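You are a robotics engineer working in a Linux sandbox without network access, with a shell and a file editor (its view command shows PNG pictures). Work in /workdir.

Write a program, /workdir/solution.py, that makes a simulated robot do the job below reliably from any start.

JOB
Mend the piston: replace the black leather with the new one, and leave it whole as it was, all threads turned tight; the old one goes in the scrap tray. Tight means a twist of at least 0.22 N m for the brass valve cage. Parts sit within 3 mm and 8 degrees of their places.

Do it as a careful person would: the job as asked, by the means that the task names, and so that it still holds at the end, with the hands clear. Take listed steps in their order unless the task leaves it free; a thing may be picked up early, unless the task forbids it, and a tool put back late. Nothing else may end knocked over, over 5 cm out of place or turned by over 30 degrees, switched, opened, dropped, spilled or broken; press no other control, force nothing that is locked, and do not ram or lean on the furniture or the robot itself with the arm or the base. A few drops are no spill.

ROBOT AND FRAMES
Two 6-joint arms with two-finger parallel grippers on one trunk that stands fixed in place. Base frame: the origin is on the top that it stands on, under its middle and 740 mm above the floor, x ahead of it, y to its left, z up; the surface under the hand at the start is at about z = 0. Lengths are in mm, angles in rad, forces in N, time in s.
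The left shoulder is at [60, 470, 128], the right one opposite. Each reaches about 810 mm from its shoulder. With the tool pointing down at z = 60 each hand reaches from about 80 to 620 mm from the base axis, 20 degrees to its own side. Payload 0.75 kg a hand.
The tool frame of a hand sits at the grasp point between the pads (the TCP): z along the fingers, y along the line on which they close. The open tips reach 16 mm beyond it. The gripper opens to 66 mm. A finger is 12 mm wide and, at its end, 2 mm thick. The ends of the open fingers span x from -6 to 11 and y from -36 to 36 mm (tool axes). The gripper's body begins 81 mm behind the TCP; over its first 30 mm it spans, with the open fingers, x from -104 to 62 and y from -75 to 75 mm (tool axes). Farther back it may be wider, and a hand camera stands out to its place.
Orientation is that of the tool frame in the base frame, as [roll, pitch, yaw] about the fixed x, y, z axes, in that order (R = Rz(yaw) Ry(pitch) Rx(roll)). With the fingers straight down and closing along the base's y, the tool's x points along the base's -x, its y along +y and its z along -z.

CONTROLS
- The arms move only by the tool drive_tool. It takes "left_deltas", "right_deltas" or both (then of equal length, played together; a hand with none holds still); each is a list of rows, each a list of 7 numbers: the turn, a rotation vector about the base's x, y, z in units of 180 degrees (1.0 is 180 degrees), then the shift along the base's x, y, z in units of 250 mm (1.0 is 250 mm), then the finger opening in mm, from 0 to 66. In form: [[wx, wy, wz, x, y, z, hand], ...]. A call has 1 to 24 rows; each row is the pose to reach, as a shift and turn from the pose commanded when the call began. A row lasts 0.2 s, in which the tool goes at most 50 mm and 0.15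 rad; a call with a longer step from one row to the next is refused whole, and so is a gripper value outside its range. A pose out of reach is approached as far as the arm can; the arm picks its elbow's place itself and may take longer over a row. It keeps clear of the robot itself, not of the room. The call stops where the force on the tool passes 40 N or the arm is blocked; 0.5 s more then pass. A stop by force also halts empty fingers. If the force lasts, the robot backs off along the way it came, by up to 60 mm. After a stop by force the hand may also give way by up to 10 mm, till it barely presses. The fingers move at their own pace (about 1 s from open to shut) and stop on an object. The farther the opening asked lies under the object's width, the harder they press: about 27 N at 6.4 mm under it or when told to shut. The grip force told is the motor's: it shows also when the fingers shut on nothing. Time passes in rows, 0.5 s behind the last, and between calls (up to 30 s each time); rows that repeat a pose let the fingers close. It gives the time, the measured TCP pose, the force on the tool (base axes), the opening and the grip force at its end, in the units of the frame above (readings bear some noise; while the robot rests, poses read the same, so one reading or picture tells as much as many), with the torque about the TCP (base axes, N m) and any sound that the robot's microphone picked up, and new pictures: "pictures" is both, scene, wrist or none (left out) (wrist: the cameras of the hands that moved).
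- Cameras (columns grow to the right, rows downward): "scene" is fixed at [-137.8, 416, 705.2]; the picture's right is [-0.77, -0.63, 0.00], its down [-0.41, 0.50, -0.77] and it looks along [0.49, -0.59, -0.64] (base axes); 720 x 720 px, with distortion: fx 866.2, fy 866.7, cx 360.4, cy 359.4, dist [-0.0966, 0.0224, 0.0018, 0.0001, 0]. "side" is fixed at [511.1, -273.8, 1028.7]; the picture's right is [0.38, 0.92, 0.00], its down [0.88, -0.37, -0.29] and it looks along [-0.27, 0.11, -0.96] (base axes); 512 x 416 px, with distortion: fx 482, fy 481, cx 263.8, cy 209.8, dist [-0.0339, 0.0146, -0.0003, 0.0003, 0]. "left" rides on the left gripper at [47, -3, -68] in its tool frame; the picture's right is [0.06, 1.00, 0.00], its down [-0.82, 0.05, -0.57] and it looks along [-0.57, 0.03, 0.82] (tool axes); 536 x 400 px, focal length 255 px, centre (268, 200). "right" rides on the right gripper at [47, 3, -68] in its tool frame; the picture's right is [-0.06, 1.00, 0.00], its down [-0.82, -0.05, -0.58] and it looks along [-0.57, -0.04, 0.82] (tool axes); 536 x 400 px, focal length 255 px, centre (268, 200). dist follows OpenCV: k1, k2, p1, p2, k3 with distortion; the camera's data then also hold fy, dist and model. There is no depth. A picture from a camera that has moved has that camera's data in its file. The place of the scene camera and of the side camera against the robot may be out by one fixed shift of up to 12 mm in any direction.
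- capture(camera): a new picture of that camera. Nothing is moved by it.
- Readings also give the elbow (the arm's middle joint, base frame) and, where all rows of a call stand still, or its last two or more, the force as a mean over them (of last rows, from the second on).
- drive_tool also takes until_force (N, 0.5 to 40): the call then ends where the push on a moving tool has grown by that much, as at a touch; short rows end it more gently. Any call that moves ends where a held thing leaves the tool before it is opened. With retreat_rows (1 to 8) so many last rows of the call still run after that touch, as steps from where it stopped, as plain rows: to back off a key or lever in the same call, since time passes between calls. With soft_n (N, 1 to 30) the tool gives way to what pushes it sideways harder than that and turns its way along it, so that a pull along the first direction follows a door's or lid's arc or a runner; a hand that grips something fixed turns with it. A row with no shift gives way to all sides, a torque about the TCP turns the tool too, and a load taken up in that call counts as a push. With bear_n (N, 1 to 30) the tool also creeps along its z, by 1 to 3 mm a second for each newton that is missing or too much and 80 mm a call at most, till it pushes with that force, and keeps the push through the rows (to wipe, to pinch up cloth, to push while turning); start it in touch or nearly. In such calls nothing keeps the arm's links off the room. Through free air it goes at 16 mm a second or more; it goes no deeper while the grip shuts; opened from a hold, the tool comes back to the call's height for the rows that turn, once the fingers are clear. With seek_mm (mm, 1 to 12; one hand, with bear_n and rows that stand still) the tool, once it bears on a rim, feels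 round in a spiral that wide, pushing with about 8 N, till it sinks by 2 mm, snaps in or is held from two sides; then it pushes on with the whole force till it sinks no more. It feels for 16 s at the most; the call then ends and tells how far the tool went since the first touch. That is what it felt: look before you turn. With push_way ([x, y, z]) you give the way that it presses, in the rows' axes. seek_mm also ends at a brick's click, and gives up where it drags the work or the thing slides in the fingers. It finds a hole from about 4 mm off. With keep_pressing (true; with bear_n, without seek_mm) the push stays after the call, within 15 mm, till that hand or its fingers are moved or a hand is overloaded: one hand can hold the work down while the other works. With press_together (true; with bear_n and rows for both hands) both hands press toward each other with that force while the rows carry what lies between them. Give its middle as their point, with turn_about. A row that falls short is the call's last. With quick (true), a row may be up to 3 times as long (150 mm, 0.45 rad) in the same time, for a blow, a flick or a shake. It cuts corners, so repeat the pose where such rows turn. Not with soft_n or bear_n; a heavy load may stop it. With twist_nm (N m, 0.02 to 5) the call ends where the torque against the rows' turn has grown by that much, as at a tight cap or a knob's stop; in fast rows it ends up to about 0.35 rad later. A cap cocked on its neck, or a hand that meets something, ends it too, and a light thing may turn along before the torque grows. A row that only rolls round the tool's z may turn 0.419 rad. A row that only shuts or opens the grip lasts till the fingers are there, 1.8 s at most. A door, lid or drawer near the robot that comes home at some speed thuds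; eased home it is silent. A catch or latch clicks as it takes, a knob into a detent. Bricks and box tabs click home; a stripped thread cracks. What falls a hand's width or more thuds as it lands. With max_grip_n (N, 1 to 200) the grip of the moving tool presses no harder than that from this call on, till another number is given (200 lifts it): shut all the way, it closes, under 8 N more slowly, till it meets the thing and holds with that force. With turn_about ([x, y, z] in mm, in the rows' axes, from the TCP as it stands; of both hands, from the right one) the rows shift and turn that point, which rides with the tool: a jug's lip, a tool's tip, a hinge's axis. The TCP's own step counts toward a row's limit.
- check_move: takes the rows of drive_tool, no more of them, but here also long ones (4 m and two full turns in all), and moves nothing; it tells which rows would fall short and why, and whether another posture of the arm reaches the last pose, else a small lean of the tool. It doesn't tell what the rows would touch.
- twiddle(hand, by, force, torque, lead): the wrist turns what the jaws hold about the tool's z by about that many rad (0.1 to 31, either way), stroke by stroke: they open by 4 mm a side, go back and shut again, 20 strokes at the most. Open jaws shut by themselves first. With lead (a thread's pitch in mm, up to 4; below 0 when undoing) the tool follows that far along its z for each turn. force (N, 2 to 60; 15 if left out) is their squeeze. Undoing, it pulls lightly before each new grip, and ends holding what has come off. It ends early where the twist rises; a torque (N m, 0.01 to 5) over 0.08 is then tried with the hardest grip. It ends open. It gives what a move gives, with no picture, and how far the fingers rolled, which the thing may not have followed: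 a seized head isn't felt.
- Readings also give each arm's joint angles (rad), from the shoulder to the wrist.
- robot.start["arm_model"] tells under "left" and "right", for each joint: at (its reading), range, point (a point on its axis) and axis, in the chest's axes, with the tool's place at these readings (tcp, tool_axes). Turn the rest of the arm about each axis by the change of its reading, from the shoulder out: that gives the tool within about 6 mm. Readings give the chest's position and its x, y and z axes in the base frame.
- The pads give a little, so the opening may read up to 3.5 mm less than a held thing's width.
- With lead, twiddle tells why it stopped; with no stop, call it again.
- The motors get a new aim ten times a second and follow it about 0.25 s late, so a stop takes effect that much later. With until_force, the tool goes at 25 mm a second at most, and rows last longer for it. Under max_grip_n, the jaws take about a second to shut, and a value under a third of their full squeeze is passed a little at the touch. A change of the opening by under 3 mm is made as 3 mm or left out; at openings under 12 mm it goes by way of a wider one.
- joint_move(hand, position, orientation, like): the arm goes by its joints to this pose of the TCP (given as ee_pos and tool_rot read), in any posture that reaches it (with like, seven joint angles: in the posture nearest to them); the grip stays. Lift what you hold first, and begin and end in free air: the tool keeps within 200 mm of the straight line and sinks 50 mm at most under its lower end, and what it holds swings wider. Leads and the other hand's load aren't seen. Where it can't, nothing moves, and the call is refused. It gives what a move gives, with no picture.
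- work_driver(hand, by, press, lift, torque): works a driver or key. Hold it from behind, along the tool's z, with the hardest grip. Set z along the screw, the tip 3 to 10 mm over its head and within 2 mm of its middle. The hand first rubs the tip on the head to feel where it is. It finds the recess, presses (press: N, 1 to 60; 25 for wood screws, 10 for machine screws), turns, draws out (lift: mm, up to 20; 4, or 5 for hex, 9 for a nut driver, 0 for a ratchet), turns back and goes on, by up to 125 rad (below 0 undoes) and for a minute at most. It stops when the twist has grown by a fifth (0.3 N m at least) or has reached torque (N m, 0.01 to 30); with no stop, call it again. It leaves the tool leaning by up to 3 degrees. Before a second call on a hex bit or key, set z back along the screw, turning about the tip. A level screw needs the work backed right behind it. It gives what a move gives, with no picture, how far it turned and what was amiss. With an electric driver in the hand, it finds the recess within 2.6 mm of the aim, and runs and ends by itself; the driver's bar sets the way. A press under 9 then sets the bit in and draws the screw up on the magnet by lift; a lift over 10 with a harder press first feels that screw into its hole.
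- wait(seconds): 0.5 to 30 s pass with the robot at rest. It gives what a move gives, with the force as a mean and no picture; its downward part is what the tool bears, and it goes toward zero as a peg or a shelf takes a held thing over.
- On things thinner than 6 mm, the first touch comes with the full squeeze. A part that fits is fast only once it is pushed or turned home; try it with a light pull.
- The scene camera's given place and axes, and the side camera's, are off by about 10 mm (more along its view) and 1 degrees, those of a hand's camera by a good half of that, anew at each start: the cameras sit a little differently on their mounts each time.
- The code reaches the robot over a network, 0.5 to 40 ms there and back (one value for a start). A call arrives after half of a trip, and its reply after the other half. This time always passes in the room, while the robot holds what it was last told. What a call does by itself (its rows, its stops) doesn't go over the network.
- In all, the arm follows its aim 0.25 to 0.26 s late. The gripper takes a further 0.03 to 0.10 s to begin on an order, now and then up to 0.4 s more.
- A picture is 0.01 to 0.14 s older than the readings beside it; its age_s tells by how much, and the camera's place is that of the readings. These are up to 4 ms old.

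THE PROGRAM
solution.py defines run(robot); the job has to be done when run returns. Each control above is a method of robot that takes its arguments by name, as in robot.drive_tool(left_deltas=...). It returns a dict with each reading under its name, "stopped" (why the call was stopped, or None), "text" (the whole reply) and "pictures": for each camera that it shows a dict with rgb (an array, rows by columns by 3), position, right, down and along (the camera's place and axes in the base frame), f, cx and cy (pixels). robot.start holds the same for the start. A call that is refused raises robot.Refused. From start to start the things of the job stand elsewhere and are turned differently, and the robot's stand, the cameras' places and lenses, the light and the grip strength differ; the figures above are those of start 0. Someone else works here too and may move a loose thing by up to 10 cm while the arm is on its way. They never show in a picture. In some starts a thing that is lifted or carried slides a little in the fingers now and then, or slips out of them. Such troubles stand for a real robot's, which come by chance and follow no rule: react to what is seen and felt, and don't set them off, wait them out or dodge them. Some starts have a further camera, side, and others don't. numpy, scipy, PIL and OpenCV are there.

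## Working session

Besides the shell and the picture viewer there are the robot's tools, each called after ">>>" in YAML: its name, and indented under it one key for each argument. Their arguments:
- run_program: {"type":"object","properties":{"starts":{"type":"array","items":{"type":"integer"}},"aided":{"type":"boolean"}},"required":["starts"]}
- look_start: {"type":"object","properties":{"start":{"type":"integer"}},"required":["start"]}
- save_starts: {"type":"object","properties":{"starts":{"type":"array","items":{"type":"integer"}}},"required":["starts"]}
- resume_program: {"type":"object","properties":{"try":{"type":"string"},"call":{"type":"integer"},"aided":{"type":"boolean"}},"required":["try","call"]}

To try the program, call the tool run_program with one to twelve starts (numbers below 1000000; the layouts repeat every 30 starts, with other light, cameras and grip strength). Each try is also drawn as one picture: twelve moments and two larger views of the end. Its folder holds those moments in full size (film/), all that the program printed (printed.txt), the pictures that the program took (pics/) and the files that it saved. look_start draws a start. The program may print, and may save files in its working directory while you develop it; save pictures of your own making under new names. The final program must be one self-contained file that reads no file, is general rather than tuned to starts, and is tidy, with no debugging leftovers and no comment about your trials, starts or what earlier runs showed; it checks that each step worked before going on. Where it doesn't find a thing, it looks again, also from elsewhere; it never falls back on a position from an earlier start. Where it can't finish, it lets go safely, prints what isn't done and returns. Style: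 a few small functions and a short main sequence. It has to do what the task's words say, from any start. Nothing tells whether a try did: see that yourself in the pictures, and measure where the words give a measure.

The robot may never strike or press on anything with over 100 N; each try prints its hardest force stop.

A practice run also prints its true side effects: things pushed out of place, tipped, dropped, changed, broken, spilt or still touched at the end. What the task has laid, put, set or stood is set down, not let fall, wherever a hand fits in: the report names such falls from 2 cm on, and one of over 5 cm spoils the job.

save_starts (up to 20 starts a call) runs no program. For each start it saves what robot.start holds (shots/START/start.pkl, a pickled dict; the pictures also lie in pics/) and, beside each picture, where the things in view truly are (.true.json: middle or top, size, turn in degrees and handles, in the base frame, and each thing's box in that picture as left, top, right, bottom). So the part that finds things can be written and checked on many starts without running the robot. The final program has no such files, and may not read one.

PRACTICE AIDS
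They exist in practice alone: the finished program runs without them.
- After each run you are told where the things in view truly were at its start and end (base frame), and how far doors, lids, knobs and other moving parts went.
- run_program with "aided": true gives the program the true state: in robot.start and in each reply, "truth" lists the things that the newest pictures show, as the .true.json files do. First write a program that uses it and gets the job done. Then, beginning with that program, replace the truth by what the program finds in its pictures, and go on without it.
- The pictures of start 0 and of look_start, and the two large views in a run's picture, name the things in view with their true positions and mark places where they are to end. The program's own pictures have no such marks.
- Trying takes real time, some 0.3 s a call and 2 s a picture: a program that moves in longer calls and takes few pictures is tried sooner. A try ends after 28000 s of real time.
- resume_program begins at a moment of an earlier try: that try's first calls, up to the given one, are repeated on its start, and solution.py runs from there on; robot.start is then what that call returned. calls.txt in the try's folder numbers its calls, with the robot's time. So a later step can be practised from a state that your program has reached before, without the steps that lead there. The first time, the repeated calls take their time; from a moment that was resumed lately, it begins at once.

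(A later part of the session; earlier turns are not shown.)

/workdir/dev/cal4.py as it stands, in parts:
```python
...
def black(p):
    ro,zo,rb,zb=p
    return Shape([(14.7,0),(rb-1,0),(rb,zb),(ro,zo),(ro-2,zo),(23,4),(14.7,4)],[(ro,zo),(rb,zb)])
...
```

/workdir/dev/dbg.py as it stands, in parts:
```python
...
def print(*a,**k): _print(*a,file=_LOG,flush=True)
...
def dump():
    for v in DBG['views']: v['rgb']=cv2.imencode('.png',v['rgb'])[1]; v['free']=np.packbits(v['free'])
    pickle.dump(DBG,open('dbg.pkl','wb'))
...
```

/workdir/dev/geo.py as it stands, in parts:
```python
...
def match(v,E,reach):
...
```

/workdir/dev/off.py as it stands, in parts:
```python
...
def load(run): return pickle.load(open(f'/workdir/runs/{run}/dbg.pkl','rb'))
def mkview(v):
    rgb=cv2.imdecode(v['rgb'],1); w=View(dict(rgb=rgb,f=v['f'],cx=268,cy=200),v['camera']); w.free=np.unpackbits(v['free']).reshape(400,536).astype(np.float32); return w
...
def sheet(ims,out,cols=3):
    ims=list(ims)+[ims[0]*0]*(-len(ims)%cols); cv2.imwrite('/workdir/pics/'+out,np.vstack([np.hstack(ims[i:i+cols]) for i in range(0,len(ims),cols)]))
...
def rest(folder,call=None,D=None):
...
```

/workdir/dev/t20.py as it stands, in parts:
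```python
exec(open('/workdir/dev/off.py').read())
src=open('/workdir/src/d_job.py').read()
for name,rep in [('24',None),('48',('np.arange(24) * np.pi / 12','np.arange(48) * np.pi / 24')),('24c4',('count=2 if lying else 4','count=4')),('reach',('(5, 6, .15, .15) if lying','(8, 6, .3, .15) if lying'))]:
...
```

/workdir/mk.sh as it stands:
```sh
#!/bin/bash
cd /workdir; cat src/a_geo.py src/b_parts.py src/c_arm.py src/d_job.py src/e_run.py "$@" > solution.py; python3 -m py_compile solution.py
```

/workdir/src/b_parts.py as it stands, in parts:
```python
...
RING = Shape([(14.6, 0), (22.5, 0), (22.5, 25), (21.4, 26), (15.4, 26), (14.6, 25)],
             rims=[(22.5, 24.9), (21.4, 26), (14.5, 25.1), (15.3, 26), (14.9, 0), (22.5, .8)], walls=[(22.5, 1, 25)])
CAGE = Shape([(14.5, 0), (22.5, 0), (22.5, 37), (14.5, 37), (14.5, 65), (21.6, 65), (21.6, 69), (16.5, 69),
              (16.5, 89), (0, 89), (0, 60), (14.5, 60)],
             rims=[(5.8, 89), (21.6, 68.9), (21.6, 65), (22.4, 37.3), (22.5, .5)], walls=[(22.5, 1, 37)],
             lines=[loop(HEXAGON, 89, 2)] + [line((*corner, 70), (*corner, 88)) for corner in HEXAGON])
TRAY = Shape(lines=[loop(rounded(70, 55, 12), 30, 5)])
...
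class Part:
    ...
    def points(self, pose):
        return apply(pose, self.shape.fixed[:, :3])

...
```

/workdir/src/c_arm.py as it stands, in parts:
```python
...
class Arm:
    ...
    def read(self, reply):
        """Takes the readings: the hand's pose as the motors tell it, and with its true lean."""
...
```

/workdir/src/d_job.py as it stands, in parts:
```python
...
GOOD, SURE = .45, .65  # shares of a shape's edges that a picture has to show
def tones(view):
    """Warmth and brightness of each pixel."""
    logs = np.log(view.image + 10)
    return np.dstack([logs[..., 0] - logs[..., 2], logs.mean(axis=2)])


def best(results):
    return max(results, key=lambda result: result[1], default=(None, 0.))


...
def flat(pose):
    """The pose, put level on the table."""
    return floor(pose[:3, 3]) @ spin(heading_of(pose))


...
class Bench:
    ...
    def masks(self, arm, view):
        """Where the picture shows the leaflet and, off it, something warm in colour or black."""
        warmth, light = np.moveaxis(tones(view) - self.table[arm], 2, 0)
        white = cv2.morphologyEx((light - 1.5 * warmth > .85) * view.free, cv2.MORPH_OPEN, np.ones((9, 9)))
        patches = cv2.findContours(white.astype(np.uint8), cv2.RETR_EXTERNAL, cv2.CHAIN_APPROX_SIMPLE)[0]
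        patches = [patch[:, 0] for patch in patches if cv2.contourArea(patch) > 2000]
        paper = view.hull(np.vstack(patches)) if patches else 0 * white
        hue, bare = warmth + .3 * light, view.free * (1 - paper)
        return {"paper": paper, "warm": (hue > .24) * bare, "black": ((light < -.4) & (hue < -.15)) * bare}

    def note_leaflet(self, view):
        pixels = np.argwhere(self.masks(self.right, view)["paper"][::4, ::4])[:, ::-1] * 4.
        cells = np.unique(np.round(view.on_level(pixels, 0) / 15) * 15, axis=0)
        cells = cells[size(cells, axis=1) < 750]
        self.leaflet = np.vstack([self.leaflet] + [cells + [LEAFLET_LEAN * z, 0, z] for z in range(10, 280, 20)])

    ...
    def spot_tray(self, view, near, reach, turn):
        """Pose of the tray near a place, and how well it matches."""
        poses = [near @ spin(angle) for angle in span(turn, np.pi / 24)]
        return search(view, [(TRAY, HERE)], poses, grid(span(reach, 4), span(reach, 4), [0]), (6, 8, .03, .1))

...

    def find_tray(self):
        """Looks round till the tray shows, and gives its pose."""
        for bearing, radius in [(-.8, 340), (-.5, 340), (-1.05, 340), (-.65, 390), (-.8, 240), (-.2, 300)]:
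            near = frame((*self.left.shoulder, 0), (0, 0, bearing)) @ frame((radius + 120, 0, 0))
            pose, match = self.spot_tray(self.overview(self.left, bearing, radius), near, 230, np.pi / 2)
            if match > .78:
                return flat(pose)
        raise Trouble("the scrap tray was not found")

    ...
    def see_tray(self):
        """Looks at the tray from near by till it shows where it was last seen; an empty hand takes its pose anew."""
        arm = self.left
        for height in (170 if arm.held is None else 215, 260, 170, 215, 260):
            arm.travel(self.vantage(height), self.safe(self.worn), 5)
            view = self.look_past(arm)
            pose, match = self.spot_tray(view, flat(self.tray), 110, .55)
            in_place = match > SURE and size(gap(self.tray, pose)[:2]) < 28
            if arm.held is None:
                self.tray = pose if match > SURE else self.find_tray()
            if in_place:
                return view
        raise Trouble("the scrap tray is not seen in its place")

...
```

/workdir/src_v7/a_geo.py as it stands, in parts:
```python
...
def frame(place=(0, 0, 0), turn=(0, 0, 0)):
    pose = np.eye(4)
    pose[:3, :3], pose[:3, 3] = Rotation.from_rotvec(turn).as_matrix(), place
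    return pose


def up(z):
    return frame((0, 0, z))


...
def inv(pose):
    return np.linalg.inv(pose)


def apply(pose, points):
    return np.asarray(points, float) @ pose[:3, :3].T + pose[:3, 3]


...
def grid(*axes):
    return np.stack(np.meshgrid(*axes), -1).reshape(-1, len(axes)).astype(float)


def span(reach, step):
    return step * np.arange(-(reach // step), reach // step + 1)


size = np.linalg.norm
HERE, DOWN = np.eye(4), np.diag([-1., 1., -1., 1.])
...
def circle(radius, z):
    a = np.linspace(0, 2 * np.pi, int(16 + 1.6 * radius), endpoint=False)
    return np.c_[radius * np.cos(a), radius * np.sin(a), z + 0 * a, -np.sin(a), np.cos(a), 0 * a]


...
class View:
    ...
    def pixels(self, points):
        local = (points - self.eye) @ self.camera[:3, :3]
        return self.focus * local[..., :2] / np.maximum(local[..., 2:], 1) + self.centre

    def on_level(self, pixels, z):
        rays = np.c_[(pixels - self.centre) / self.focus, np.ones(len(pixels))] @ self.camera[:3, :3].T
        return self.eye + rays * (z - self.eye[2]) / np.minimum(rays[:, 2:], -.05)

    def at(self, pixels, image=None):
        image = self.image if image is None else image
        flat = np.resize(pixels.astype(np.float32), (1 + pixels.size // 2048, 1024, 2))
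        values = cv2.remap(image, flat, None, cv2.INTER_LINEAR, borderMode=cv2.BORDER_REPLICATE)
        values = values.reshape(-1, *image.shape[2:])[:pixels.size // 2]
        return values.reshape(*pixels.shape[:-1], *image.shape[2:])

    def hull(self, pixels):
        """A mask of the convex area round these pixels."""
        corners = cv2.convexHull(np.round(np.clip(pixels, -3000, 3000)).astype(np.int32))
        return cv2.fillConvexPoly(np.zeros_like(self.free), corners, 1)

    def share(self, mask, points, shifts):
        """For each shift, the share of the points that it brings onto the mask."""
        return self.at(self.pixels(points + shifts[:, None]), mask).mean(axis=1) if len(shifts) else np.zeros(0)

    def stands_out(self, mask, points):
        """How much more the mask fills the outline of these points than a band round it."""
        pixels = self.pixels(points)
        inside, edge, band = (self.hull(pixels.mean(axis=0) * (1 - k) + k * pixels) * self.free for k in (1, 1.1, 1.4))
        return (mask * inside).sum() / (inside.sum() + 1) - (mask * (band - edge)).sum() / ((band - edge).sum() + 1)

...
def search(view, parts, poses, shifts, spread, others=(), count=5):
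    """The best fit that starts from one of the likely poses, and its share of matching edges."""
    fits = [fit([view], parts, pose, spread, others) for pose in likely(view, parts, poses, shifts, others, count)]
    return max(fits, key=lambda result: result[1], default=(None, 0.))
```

View /workdir/pics/s.jpg

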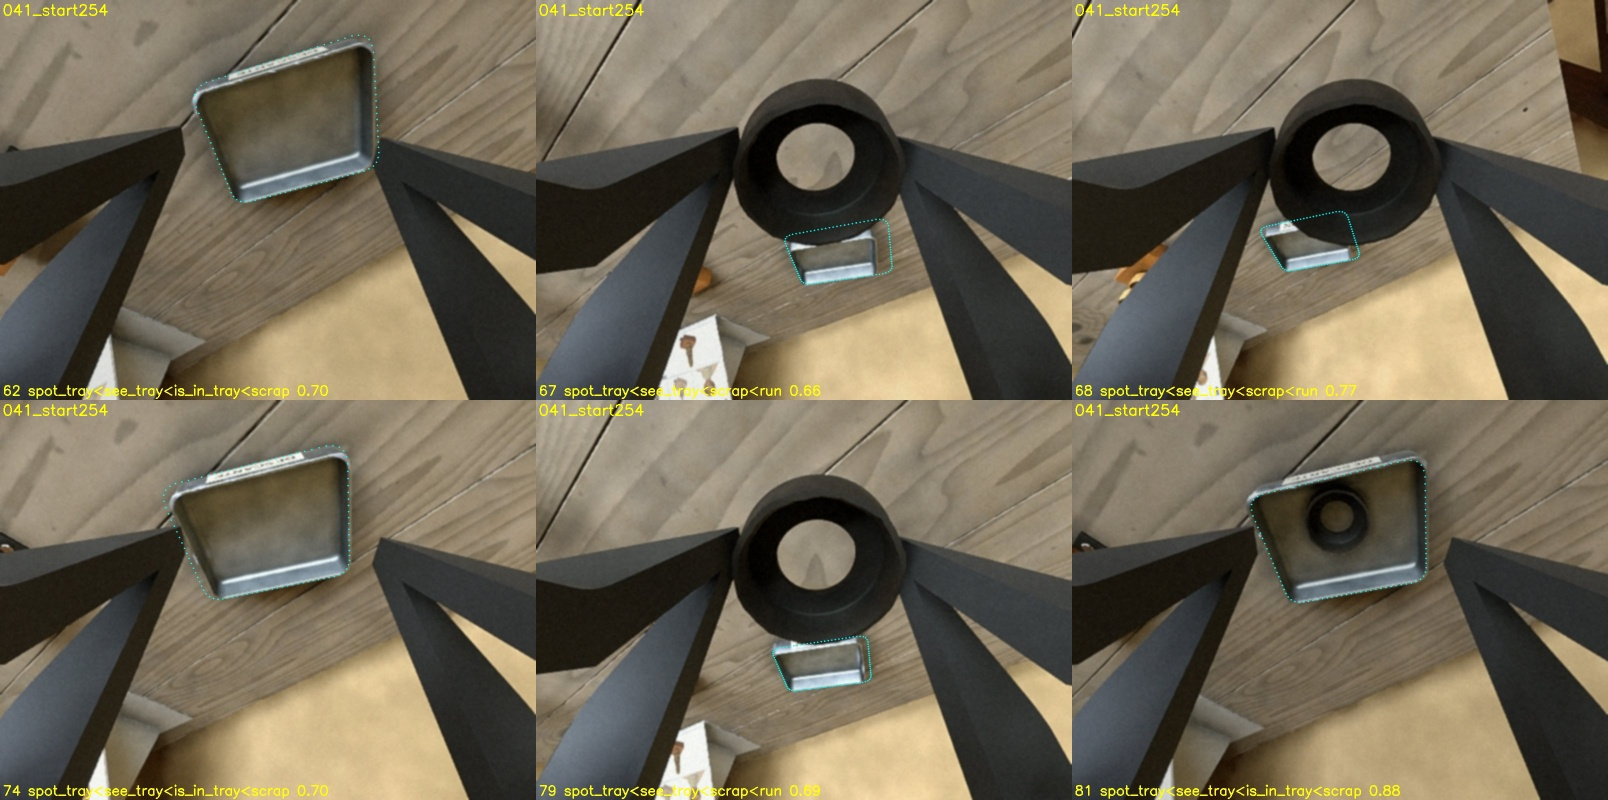

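```bash
cd /workdir && cat > /tmp/v.py <<'EOF'
exec(open('/workdir/dev/off.py').read())
def refine(view,pose):
    poses=[flat(pose)@up(30)@frame(turn=t)@up(-30) for t in grid(span(.12,.04),span(.12,.04),[0])]
    res=search(view,[(TRAY,HERE)],poses,grid(span(12,2),span(12,2),span(21,3)),(4,6,.03,.05),count=8)
    return res
for run in ['041_start254','041_start409']+[f'035_start{s}' for s in (23,24,25,26,27,1,4,11)]+[f'037_start{s}' for s in (6,10,13)]:
    D=load(run); job=rest(run,D=D,call=None); out=[]
    for v in D['views']:
        if v['side']=='left' and v['width']>60 and (v['who'].startswith('look_past<see_tray') or 'find_tray' in v['who']):
            view=mkview(v); tr=[x for x in v['truth'] or [] if x['name']=='scrap tray' and 'centre' in x]
            pose,m=job.spot_tray(view,flat(job.tray),110,.55)
            t=time.time(); p2,m2=refine(view,pose)
            out.append('%.2f>%.2f %s>%s z%d>%d'%(m,m2,np.degrees(pose[:2,2]).round().astype(int),np.degrees(p2[:2,2]).round().astype(int),pose[2,3],p2[2,3]))
    print(run[4:],' | '.join(out),'%.1fs'%(time.time()-t))
EOF
python3 /tmp/v.py
```

```text
start254 0.92>0.95 [6 2]>[4 3] z-15>-26 | 0.71>0.89 [-2  5]>[4 3] z-7>-10 | 0.70>0.91 [4 1]>[ 6 -1] z-1>-11 | 0.72>0.89 [-1  0]>[ 2 -1] z-7>-8 0.7s
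start409 0.91>0.89 [ 0 -2]>[-1 -4] z-8>-8 | 0.81>0.81 [-1  0]>[-1  0] z-2>-2 | 0.78>0.80 [ 0 -1]>[-1  0] z-4>-9 0.7s
start23 0.94>0.94 [-1 -2]>[-2 -2] z-3>-3 | 0.88>0.88 [-1 -2]>[-3 -1] z-4>-8 | 0.89>0.89 [-1  0]>[-1  0] z-3>-3 0.7s
start24 0.90>0.91 [2 1]>[3 1] z-6>-5 | 0.87>0.83 [2 0]>[-4  1] z-3>-4 | 0.88>0.84 [1 0]>[ 0 -1] z0>-7 0.6s
start25 0.89>0.88 [ 0 -1]>[-2 -3] z-12>-10 | 0.89>0.88 [1 2]>[2 1] z-3>-3 | 0.86>0.85 [0 0]>[-2 -1] z-3>-5 0.6s
start26 0.85>0.88 [0 0]>[-4  2] z-12>-27 | 0.84>0.85 [-2 -1]>[-3 -2] z-4>-6 | 0.87>0.87 [0 0]>[-1 -1] z-3>-4 0.6s
start27 0.93>0.95 [ 0 -2]>[-3 -2] z-8>-16 | 0.80>0.84 [ 0 -3]>[ 0 -2] z-6>-7 | 0.87>0.87 [-1 -1]>[-2  0] z-4>-7 0.7s
start1 0.89>0.88 [ 2 -1]>[ 0 -3] z-10>-13 | 0.85>0.86 [ 1 -1]>[-1 -2] z-5>-8 | 0.88>0.88 [-2 -1]>[-2 -1] z-6>-7 0.7s
start4 0.93>0.94 [2 0]>[2 1] z-15>-16 | 0.88>0.87 [1 2]>[1 3] z-5>-6 | 0.84>0.89 [-1 -2]>[0 0] z0>-4 0.7s
start11 0.93>0.93 [ 0 -1]>[ 0 -1] z-18>-18 | 0.85>0.86 [2 0]>[3 0] z-4>-4 | 0.91>0.85 [0 0]>[-2  0] z-3>-6 0.7s
start6 0.88>0.88 [-1 -3]>[-1 -4] z-11>-11 | 0.86>0.83 [-1  0]>[-3 -1] z-1>-7 | 0.81>0.87 [-1 -1]>[0 1] z-3>-5 0.7s
start10 0.90>0.90 [-1  0]>[-3 -1] z-7>-6 | 0.84>0.84 [-1  2]>[-1  2] z-2>-2 | 0.85>0.84 [1 0]>[-1 -1] z-3>-5 | 0.85>0.85 [-1 -1]>[ 0 -2] z-4>-4 | 0.86>0.85 [-1  0]>[-1  0] z-5>-5 0.7s
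start13 0.93>0.94 [ 2 -2]>[ 0 -1] z-13>-23 | 0.83>0.88 [ 0 -1]>[ 3 -1] z-6>-6 | 0.90>0.87 [ 2 -1]>[1 0] z-5>-10 0.7s
```

```bash
cd /workdir && cat > /tmp/v.py <<'EOF'
exec(open('/workdir/dev/off.py').read())
import json,os
def three(run):
    if os.path.exists(f'runs/{run}/dbg.pkl'):
        D=load(run); vs=[v for v in D['views'] if v['side']=='right' and v['who'].startswith('overview<')]
        first=vs[0]; vs=[v for v in vs if v['who'].startswith('overview<survey')][-3:]
        return mkview(first),[mkview(v) for v in vs]
ims=[]
for run in ['041_start409','041_start254','035_start23']:
    f,vs=three(run); tab=np.median(tones(f)[:260,130:410][f.free[:260,130:410]>0],axis=0); print(run,tab)
    for v in vs:
        w,l=np.moveaxis(tones(v)-tab,2,0); s=l-1.5*w
        im=np.clip(v.image,0,255).astype(np.uint8).copy(); im[(s>.85)&(v.free>0)]=(255,0,0); im[(s>.6)&(s<=.85)&(v.free>0)]=(0,200,0)
        ims.append(im[...,::-1])
sheet(ims,'s.jpg')
EOF
python3 /tmp/v.py
```

```text
041_start409 [0.15 5.19]
041_start254 [0.23 5.03]
035_start23 [0.37 4.88]
```

View /workdir/pics/s.jpg

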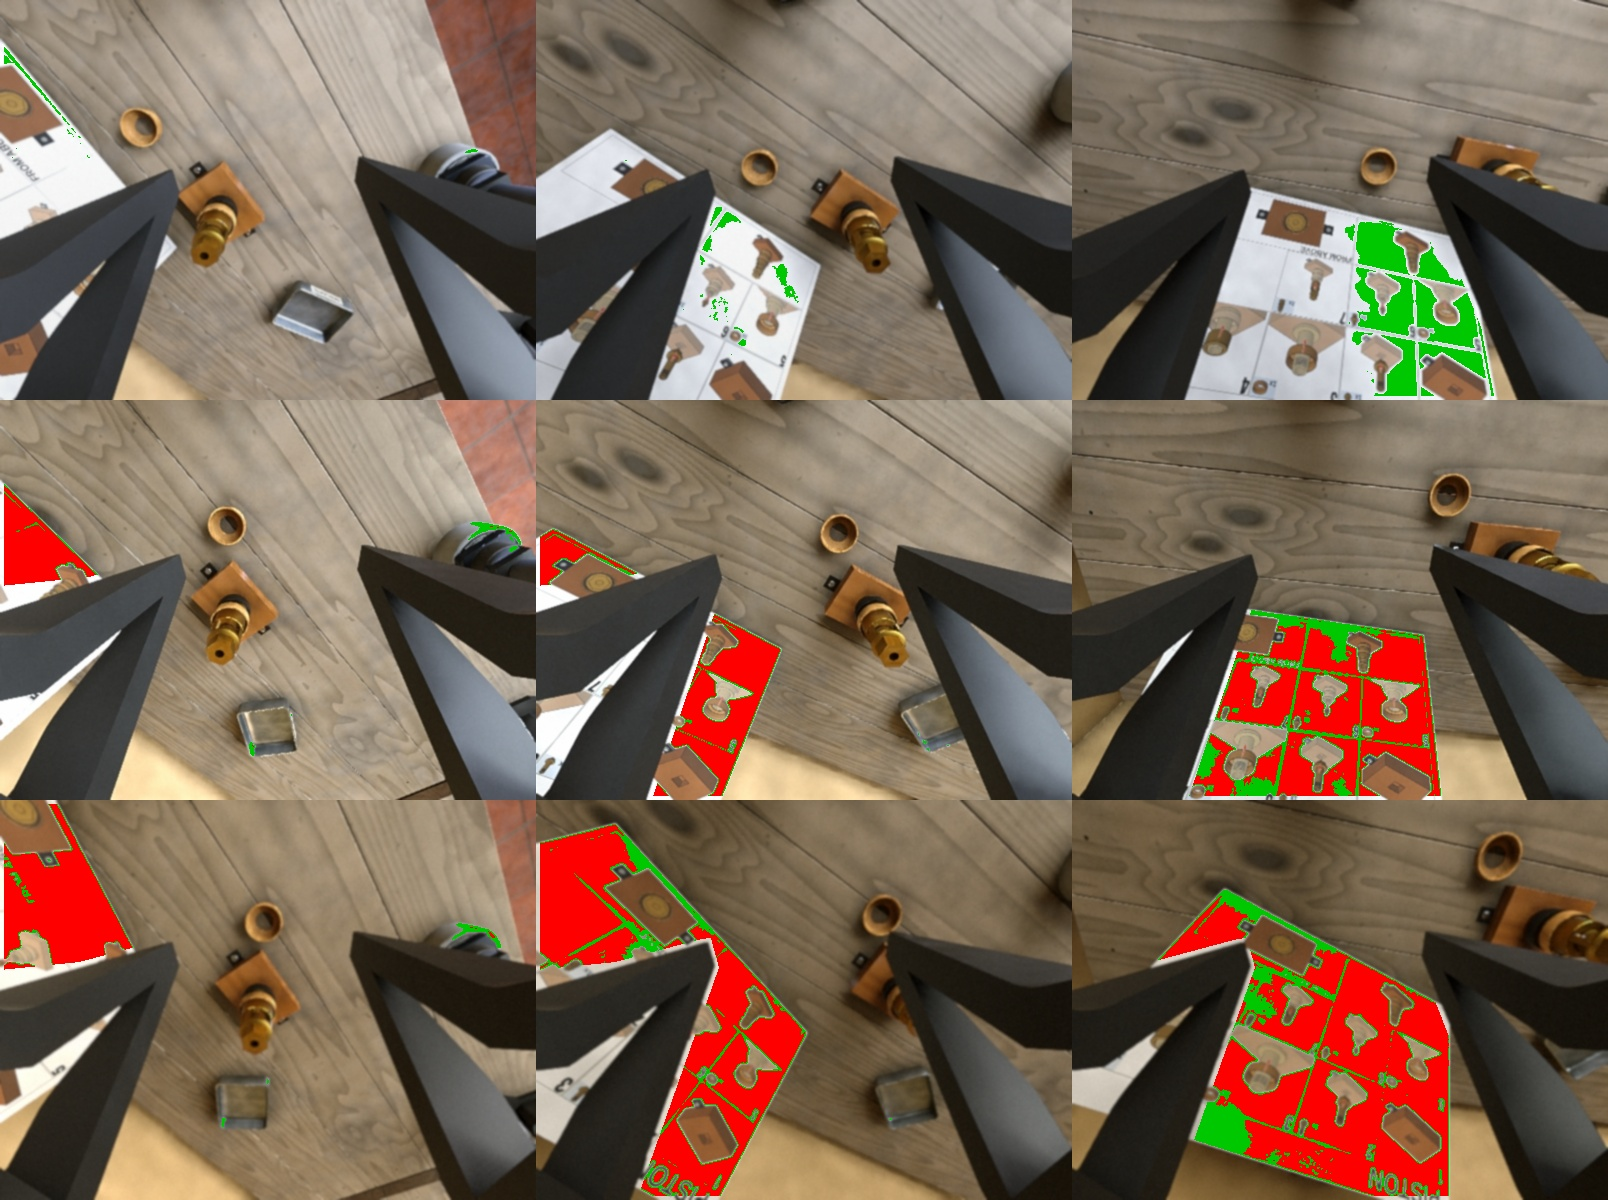

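```bash
cd /workdir && cat > /tmp/c.py <<'EOF'
exec(open('/workdir/dev/off.py').read())
import os,json
data=[]; seen=set(); free=None
for run in sorted(os.listdir('runs'),reverse=True):
    s=int(run.split('start')[-1])
    if s in seen or not os.path.exists(f'runs/{run}/dbg.pkl'): continue
    try: D=load(run)
    except Exception: continue
    vs=[v for v in D['views'] if v.get('side')=='right' and v['who'].startswith('overview<')]
    sv=[v for v in vs if v['who'].startswith('overview<survey')][-3:]
    if len(sv)<3: continue
    seen.add(s); data.append((run,[{k:v[k] for k in('rgb','f','camera','free')} for v in [vs[0]]+sv])); free=sv[0]['free']
for run in sorted(os.listdir('runs')):
    s=int(run.split('start')[-1])
    if run.startswith('040') and s not in seen:
        fs=sorted(glob.glob(f'runs/{run}/pics/*_right.png'),key=lambda f:int(f.split('/')[-1].split('_')[0]))
        vs=[]
        for f in fs[1:9]:
            j=json.load(open(f[:-3]+'json'))
            if j['position'][2]>330:
                cam=np.eye(4); cam[:3,:3]=np.transpose([j['right'],j['down'],j['along']]); cam[:3,3]=j['position']
                vs.append(dict(rgb=cv2.imencode('.png',cv2.imread(f)[...,::-1])[1],f=j['f'],camera=cam,free=free))
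        data.append((run,[vs[0]]+vs[-3:]))
pickle.dump(data,open('/tmp/ov.pkl','wb')); print(len(data))
EOF
python3 /tmp/c.py; cat > /tmp/v.py <<'EOF'
exec(open('/workdir/dev/off.py').read())
data=pickle.load(open('/tmp/ov.pkl','rb'))
def level_of(s,mask):
    o=cv2.morphologyEx((s*mask).astype(np.float32),cv2.MORPH_OPEN,np.ones((9,9)))
    for T in np.arange(1.6,.1,-.025):
        cs=cv2.findContours((o>T).astype(np.uint8),cv2.RETR_EXTERNAL,cv2.CHAIN_APPROX_SIMPLE)[0]
        if any(cv2.contourArea(c)>2000 for c in cs): return T
    return 0
for run,vs in data:
    vs=[mkview(v) for v in vs]; f=vs[0]; tab=np.median(tones(f)[:260,130:410][f.free[:260,130:410]>0],axis=0)
    out=[]
    for v in vs[1:]:
        w,l=np.moveaxis(tones(v),2,0); s=l-1.5*w
        s0=np.percentile(s[v.free>0],40); old=tab[1]-1.5*tab[0]
        P=v.on_level(np.argwhere(v.free>-1)[:,::-1].astype(float),0).reshape(400,536,3)
        near=(P[...,0]<270)|(P[...,1]>60)
        out.append('%.2f/%.2f d%+.2f'%(level_of(s-s0,v.free*~near),level_of(s-s0,v.free*near),old-s0))
    print(run[4:].ljust(9),' | '.join(out))
EOF
python3 /tmp/v.py
```

```text
40
start409  0.80/0.35 d+0.22 | 1.03/0.45 d+0.46 | 1.00/0.33 d+0.42
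start254  0.93/0.35 d+0.05 | 1.13/0.38 d+0.25 | 1.25/0.33 d+0.37
start9    1.28/0.45 d+0.13 | 1.30/0.40 d+0.24 | 1.38/0.23 d+0.37
start8    1.13/0.35 d-0.13 | 1.28/0.35 d+0.09 | 1.28/0.23 d+0.23
start6    0.93/0.30 d+0.15 | 1.15/0.30 d+0.38 | 1.18/0.25 d+0.49
start5    0.78/0.33 d+0.20 | 0.88/0.40 d+0.32 | 0.93/0.35 d+0.35
start3    1.08/0.48 d+0.07 | 1.33/0.45 d+0.32 | 1.30/0.30 d+0.24
start18   1.15/0.40 d+0.14 | 1.38/0.48 d+0.20 | 1.33/0.35 d+0.22
start13   1.13/0.53 d+0.06 | 1.28/0.43 d+0.14 | 1.40/0.33 d+0.26
start10   1.13/0.50 d-0.01 | 1.28/0.43 d+0.20 | 1.25/0.23 d+0.23
start4    1.00/1.03 d+0.12 | 1.13/1.08 d+0.11 | 1.35/0.48 d+0.49
start28   1.05/0.45 d+0.13 | 1.33/0.38 d+0.45 | 1.38/0.30 d+0.41
start27   1.18/0.33 d+0.10 | 1.35/0.45 d+0.32 | 1.30/0.33 d+0.41
start26   1.13/0.50 d+0.09 | 1.25/0.58 d+0.28 | 1.25/0.45 d+0.27
start25   1.18/0.43 d+0.17 | 1.38/0.50 d+0.17 | 1.20/0.33 d+0.17
start24   1.03/0.38 d+0.16 | 1.25/0.43 d+0.47 | 1.23/0.33 d+0.53
start23   1.23/0.40 d+0.07 | 1.23/0.33 d+0.34 | 1.33/0.25 d+0.43
start2    1.08/0.40 d+0.17 | 1.25/0.48 d+0.41 | 1.28/0.30 d+0.56
start11   1.20/0.35 d-0.08 | 1.38/0.30 d+0.07 | 1.60/0.50 d+0.37
start1    0.85/0.50 d-0.13 | 1.25/0.50 d+0.28 | 1.28/0.33 d+0.28
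start7    1.05/0.30 d+0.19 | 1.18/0.43 d+0.33 | 1.15/0.28 d+0.41
start29   1.20/0.45 d+0.23 | 1.25/0.48 d+0.13 | 1.18/0.35 d+0.23
start21   1.05/0.38 d+0.14 | 1.35/0.33 d+0.33 | 1.40/0.23 d+0.34
start20   0.90/0.48 d-0.14 | 1.03/0.38 d-0.06 | 1.20/0.30 d+0.12
start17   1.13/0.38 d+0.20 | 1.18/0.30 d+0.29 | 1.35/0.35 d+0.38
start16   0.95/0.30 d+0.16 | 1.10/0.35 d+0.32 | 1.15/0.40 d+0.37
start15   1.03/0.30 d+0.21 | 1.18/0.40 d+0.36 | 1.25/0.38 d+0.43
start14   1.15/0.35 d+0.20 | 1.35/0.38 d+0.39 | 1.35/0.28 d+0.52
start12   1.13/0.43 d+0.06 | 1.18/0.45 d+0.17 | 1.20/0.23 d+0.14
start22   1.08/0.35 d+0.06 | 1.05/0.33 d+0.01 | 1.08/0.55 d-0.02
start19   1.23/0.35 d+0.08 | 1.08/0.33 d+0.14 | 1.15/0.30 d+0.08
start0    1.33/0.40 d+0.09 | 1.18/0.48 d+0.01 | 1.20/0.30 d-0.02
start130  1.13/0.40 d-0.00 | 1.40/0.35 d+0.34 | 1.38/0.30 d+0.36
start161  1.23/0.35 d-0.00 | 1.50/0.35 d+0.22 | 1.60/0.45 d+0.53
start192  1.20/0.43 d+0.20 | 1.23/0.43 d+0.28 | 1.30/0.25 d+0.48
start223  1.08/0.48 d+0.07 | 1.25/0.43 d+0.24 | 1.35/0.35 d+0.37
start285  1.28/0.40 d+0.22 | 1.28/0.48 d+0.20 | 1.40/0.48 d+0.32
start316  0.83/0.30 d-0.06 | 1.10/1.00 d+0.15 | 1.20/0.35 d+0.24
start347  1.08/0.48 d+0.11 | 1.20/0.48 d+0.19 | 1.28/0.43 d+0.31
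start378  1.00/0.28 d+0.02 | 1.28/0.40 d+0.31 | 1.25/0.28 d+0.42
```

```bash
cd /workdir && cat > /tmp/v.py <<'EOF'
exec(open('/workdir/dev/off.py').read())
import os,re
def paper_of(view,tab,T,A):
    w,l=np.moveaxis(tones(view)-tab,2,0); s=l-1.5*w
    white=cv2.morphologyEx((s>max(A,np.percentile(s[view.free>0],40)+T))*view.free,cv2.MORPH_OPEN,np.ones((9,9)))
    ps_=[p[:,0] for p in cv2.findContours(white.astype(np.uint8),cv2.RETR_EXTERNAL,cv2.CHAIN_APPROX_SIMPLE)[0] if cv2.contourArea(p)>2000]
    return view.hull(np.vstack(ps_)) if ps_ else 0*white
rows=[]; ims=[]
for run in sorted(os.listdir('runs')):
    if run[:3] not in('031','035','041','037') or not os.path.exists(f'runs/{run}/dbg.pkl'): continue
    D=load(run); job=rest(run,D=D)
    for l in open(f'runs/{run}/log.txt'):
        m=re.match(r' *\[\d+/v(\d+)\] spot<(\w+)<(\w+) m=([\d.]+) \[([^]]*)\] tilt\[[^]]*\] yaw',l)
        if not m or float(m[4])<.62: continue
        v=D['views'][int(m[1])]; view=mkview(v); arm=getattr(job,v['side']); 
        if arm not in job.table: continue
        pose=frame([float(x) for x in m[5].split()])
        T=[t for t in v['truth'] or [] if 'centre' in t and size(np.array(t['centre'][:2])-pose[:2,3])<30]
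        if not T: continue
        name=T[0]['name']; part={'black leather':job.worn,'new leather':job.new,'brass spacer ring':job.ring,'brass valve cage':job.cage}.get(name)
        if part is None: continue
        mask=job.masks(arm,view)[part.colour]
        core=circle(*{CAGE:(11,80),RING:(18.5,25)}.get(part.shape,(25,17)))[::4,:3]
        sh=view.share(mask,apply(pose,core),np.zeros((1,3)))[0]; so=view.stands_out(mask,part.points(pose))
        pp=paper_of(view,job.table[arm],.65,.3); cov=view.at(view.pixels(part.points(pose)),pp).mean()
        rows.append((name,run,m[2],sh,so,cov))
        if cov>.1: im=np.clip(view.image,0,255).astype(np.uint8); im[pp>0,0]=255; ims.append(im[::2,::2,::-1])
for name in sorted({r[0] for r in rows}):
    R=[r for r in rows if r[0]==name]; print(name,len(R),'share',np.sort([r[3] for r in R])[:5],'stands',np.sort([r[4] for r in R])[:5],np.median([r[4] for r in R]).round(2),'covered',[(r[1][4:],r[2],round(float(r[5]),2)) for r in R if r[5]>.1])
if ims: sheet(ims[:12],'s.jpg',4)
EOF
python3 /tmp/v.py
```

```text
black leather 82 share [0.79 0.92 0.93 0.93 0.93] stands [0.76 0.79 0.8  0.8  0.8 ] 0.88 covered []
brass spacer ring 66 share [0.96 1.   1.   1.   1.  ] stands [0.61 0.62 0.62 0.63 0.63] 0.7 covered [('start1', 'park', 0.84), ('start1', 'pick_up', 0.98)]
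brass valve cage 79 share [0.89 0.89 0.97 0.99 0.99] stands [0.57 0.58 0.59 0.81 0.81] 0.85 covered [('start13', 'pick_up', 0.58)]
new leather 208 share [0.5  0.5  0.51 0.57 0.57] stands [0.65 0.67 0.67 0.68 0.68] 0.79 covered [('start20', 'pick_up', 0.28), ('start29', 'pick_up', 0.75), ('start11', 'park', 1.0), ('start11', 'pick_up', 0.66), ('start3', 'pick_up', 0.54), ('start3', 'pick_up', 0.55), ('start3', 'pick_up', 0.62), ('start3', 'pick_up', 0.63), ('start3', 'pick_up', 0.62), ('start3', 'pick_up', 0.6), ('start3', 'pick_up', 0.65)]
```

View /workdir/pics/s.jpg

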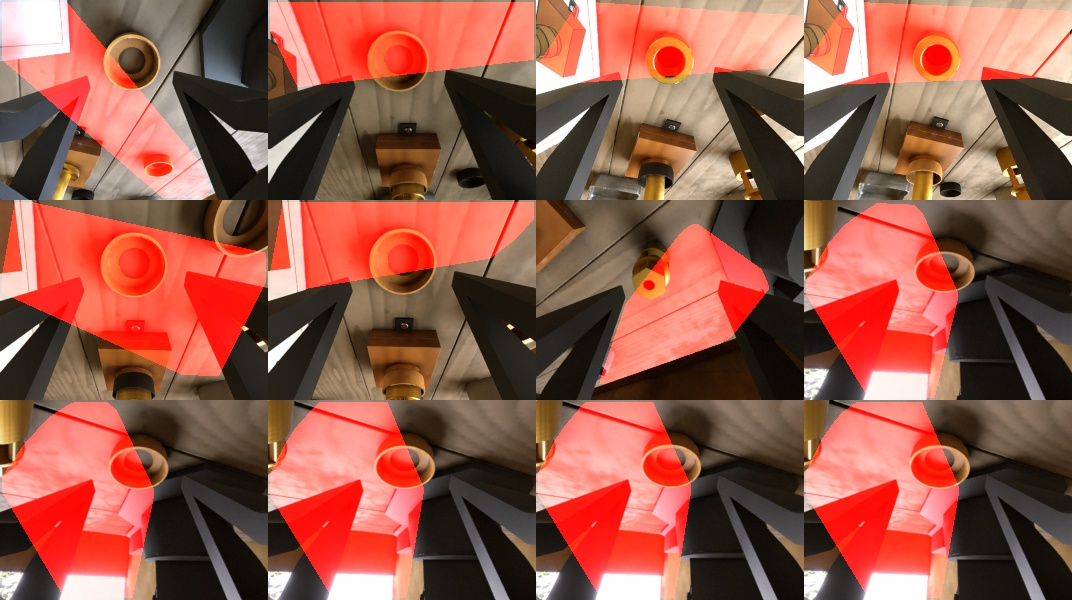

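```bash
cd /workdir && python3 - <<'EOF'
def sub(p,pairs):
    s=open(p).read()
    for a,b in pairs:
        assert s.count(a)==1,(p,a)
        s=s.replace(a,b)
    open(p,'w').write(s)
sub('src/d_job.py',[('''        """Where the picture shows the leaflet and, off it, something warm in colour or black."""
        warmth, light = np.moveaxis(tones(view) - self.table[arm], 2, 0)
        white = cv2.morphologyEx((light - 1.5 * warmth > .85) * view.free, cv2.MORPH_OPEN, np.ones((9, 9)))
        patches = cv2.findContours(white.astype(np.uint8), cv2.RETR_EXTERNAL, cv2.CHAIN_APPROX_SIMPLE)[0]
        patches = [patch[:, 0] for patch in patches if cv2.contourArea(patch) > 2000]
        paper = view.hull(np.vstack(patches)) if patches else 0 * white
        hue, bare = warmth + .3 * light, view.free * (1 - paper)
        return {"paper": paper, "warm": (hue > .24) * bare, "black": ((light < -.4) & (hue < -.15)) * bare}
''','''        """Where the picture shows something warm in colour or black, other than what is printed on the leaflet."""
        warmth, light = np.moveaxis(tones(view) - self.table[arm], 2, 0)
        hue, bare = warmth + .3 * light, view.free * (1 - paper(view) if view.eye[2] > 300 else 1)
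        return {"warm": (hue > .24) * bare, "black": ((light < -.4) & (hue < -.15)) * bare}
'''),
('''self.masks(self.right, view)["paper"][::4, ::4]''','''paper(view)[::4, ::4]'''),
('''def best(results):''','''def paper(view):
    """Where a picture from high up shows the leaflet, which is paler than the table."""
    pallor = tones(view) @ np.float32([-1.5, 1])
    white = (pallor > np.percentile(pallor[view.free > 0], 40) + .7) * view.free
    white = cv2.morphologyEx(white.astype(np.uint8), cv2.MORPH_OPEN, np.ones((9, 9)))
    patches = cv2.findContours(white, cv2.RETR_EXTERNAL, cv2.CHAIN_APPROX_SIMPLE)[0]
    patches = [patch[:, 0] for patch in patches if cv2.contourArea(patch) > 2000]
    return view.hull(np.vstack(patches)) if patches else 0 * view.free


def best(results):'''),
('''            pose, match = self.spot_tray(view, flat(self.tray), 110, .55)
''','''            pose, match = self.spot_tray(view, flat(self.tray), 110, .55)
            if GOOD < match < .8:
                tilted = [flat(pose) @ frame(turn=turn) for turn in grid(span(.12, .04), span(.12, .04), [0])]
                shifts = grid(span(12, 2), span(12, 2), span(21, 3))
                pose, match = best([(pose, match), search(view, [(TRAY, HERE)], tilted, shifts, (4, 6, .03, .05))])
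''')])
EOF
cat > /tmp/v.py <<'EOF'
exec(open('/workdir/dev/off.py').read())
import os,re
n=0; ims=[]; bad=[]
for run in sorted(os.listdir('runs')):
    if run[:3] not in('031','035','041','037') or not os.path.exists(f'runs/{run}/dbg.pkl') or run=='037_start8': continue
    D=load(run)
    for v in D['views']:
        if v['camera'][2,3]<300: continue
        view=mkview(v); pp=paper(view); n+=1
        for t in v['truth'] or []:
            if 'centre' in t and any(k in t['name'] for k in ('leather','cage','ring')):
                px=view.pixels(np.array([t['centre']],float))
                if view.at(px,pp*view.free)[0]>.5:
                    bad.append((run[4:],v['who'][:22],t['name'][:9])); im=np.clip(view.image,0,255).astype(np.uint8); im[pp>0,0]=255; ims.append(im[::2,::2,::-1]); break
print(n,len(bad),bad)
if ims: sheet(ims[:16],'s.jpg',4)
EOF
python3 /tmp/v.py
```

```text
409 4 [('start15', 'overview<find<scrap', 'brass val'), ('start3', 'see_held<park<fetch', 'brass val'), ('start3', 'see_held<park<fetch', 'brass val'), ('start13', 'overview<find<recover', 'new leath')]
```

View /workdir/pics/s.jpg

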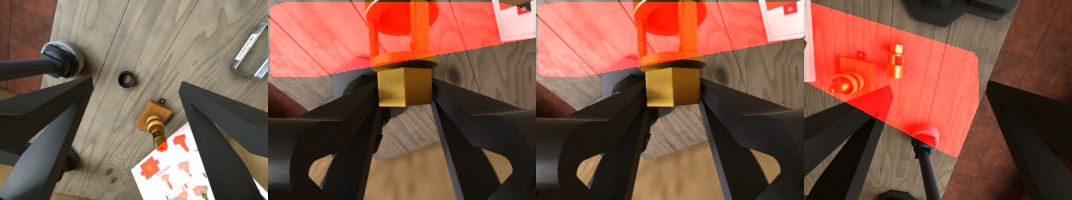

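```bash
cd /workdir && cat > /tmp/v.py <<'EOF'
exec(open('/workdir/dev/off.py').read())
import json
data=pickle.load(open('/tmp/ov.pkl','rb')); job=rest('041_start409'); out=[]
for run,vs in data:
    s=int(run.split('start')[-1])%30; t=None
    for f in glob.glob(f'shots/{s}/**/*.true.json',recursive=True):
        j=json.load(open(f)); j=j if isinstance(j,list) else j.get('things',j)
        for x in j:
            if 'leaflet' in x['name']: t=x
    if t is None: print('no truth',s); continue
    turn=[v for k,v in t.items() if 'turn' in k][0]; c=t.get('centre') or t.get('middle')
    P=frame((*c[:2],0),(0,0,np.radians(turn+90)))
    face=apply(P,[(-96+.35*z,y,z) for z in (10,130,250) for y in np.linspace(-205,205,9)])
    job.leaflet=np.zeros((0,3))
    for v in vs[1:]: job.note_leaflet(mkview(v))
    if not len(job.leaflet): out.append(f'{s}:NONE'); continue
    d=cKDTree(job.leaflet).query(face)[0].reshape(3,9); loc=apply(inv(P),job.leaflet[job.leaflet[:,2]==10])
    out.append('%d:%d,%d,%d f%d'%(s,d[0,0],d[0,1:-1].max(),d[0,-1],-96-loc[:,0].min()))
print(' | '.join(out))
EOF
python3 /tmp/v.py
```

```text
Traceback (most recent call last):
  File "/tmp/v.py", line 11, in <module>
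    turn=[v for k,v in t.items() if 'turn' in k][0]; c=t.get('centre') or t.get('middle')
         ~~~~~~~~~~~~~~~~~~~~~~~~~~~~~~~~~~~~~~~^^^
IndexError: list index out of range
```

```bash
cd /workdir && python3 -c "
import json,glob
j=json.load(open(glob.glob('shots/19/**/*scene.true.json',recursive=True)[0])); j=j if isinstance(j,list) else j.get('things',j)
print([x for x in j if 'leaflet' in x['name']])"; sed -i "s/if 'turn' in k\]/if k in('turn','yaw','angle','turned')]/" /tmp/v.py; python3 /tmp/v.py 2>&1 | tail -3
```

```text
[{'name': 'piston leaflet', 'centre': [557.0, -364.0, 133.0], 'size': [420.0, 193.0, 265.0], 'yaw': -95.0, 'tilt': 0, 'foot_top_z': [0.0, 265.0], 'box': [286, 202, 477, 377]}]
19:8,21,20 f4 | 14:149,98,9 f4 | 9:47,7,8 f4 | 8:3,8,14 f17 | 6:137,87,6 f7 | 5:79,28,18 f-4 | 3:4,11,14 f12 | 18:14,9,5 f0 | 13:3,9,5 f7 | 10:23,13,8 f10 | 4:16,8,8 f17 | 28:12,6,3 f0 | 27:82,39,17 f9 | 26:7,7,7 f3 | 25:87,41,4 f0 | 24:133,85,2 f1 | 23:5,15,19 f2 | 2:107,73,11 f-9 | 11:6,10,9 f2 | 1:4,13,8 f1 | 7:119,69,12 f8 | 29:4,9,24 f14 | 21:5,8,14 f2 | 20:99,52,10 f20 | 17:5,8,3 f0 | 16:4,8,2 f3 | 15:5,10,10 f2 | 14:149,98,9 f6 | 12:20,10,14 f15 | 22:13,13,9 f0 | 19:121,75,20 f-4 | 0:9,11,11 f2 | 10:43,28,8 f7 | 11:6,13,9 f1 | 12:20,9,25 f12 | 13:18,16,13 f-3 | 15:18,10,10 f9 | 16:20,14,2 f5 | 17:13,14,12 f0 | 18:39,8,5 f28
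```

```bash
cd /workdir && awk 'length>120 {print FILENAME":"FNR": "length}' src/*.py; ./mk.sh; python3 -c "import solution"; rm -rf src_v8; cp -r src src_v8
```

```text
(no output)
```

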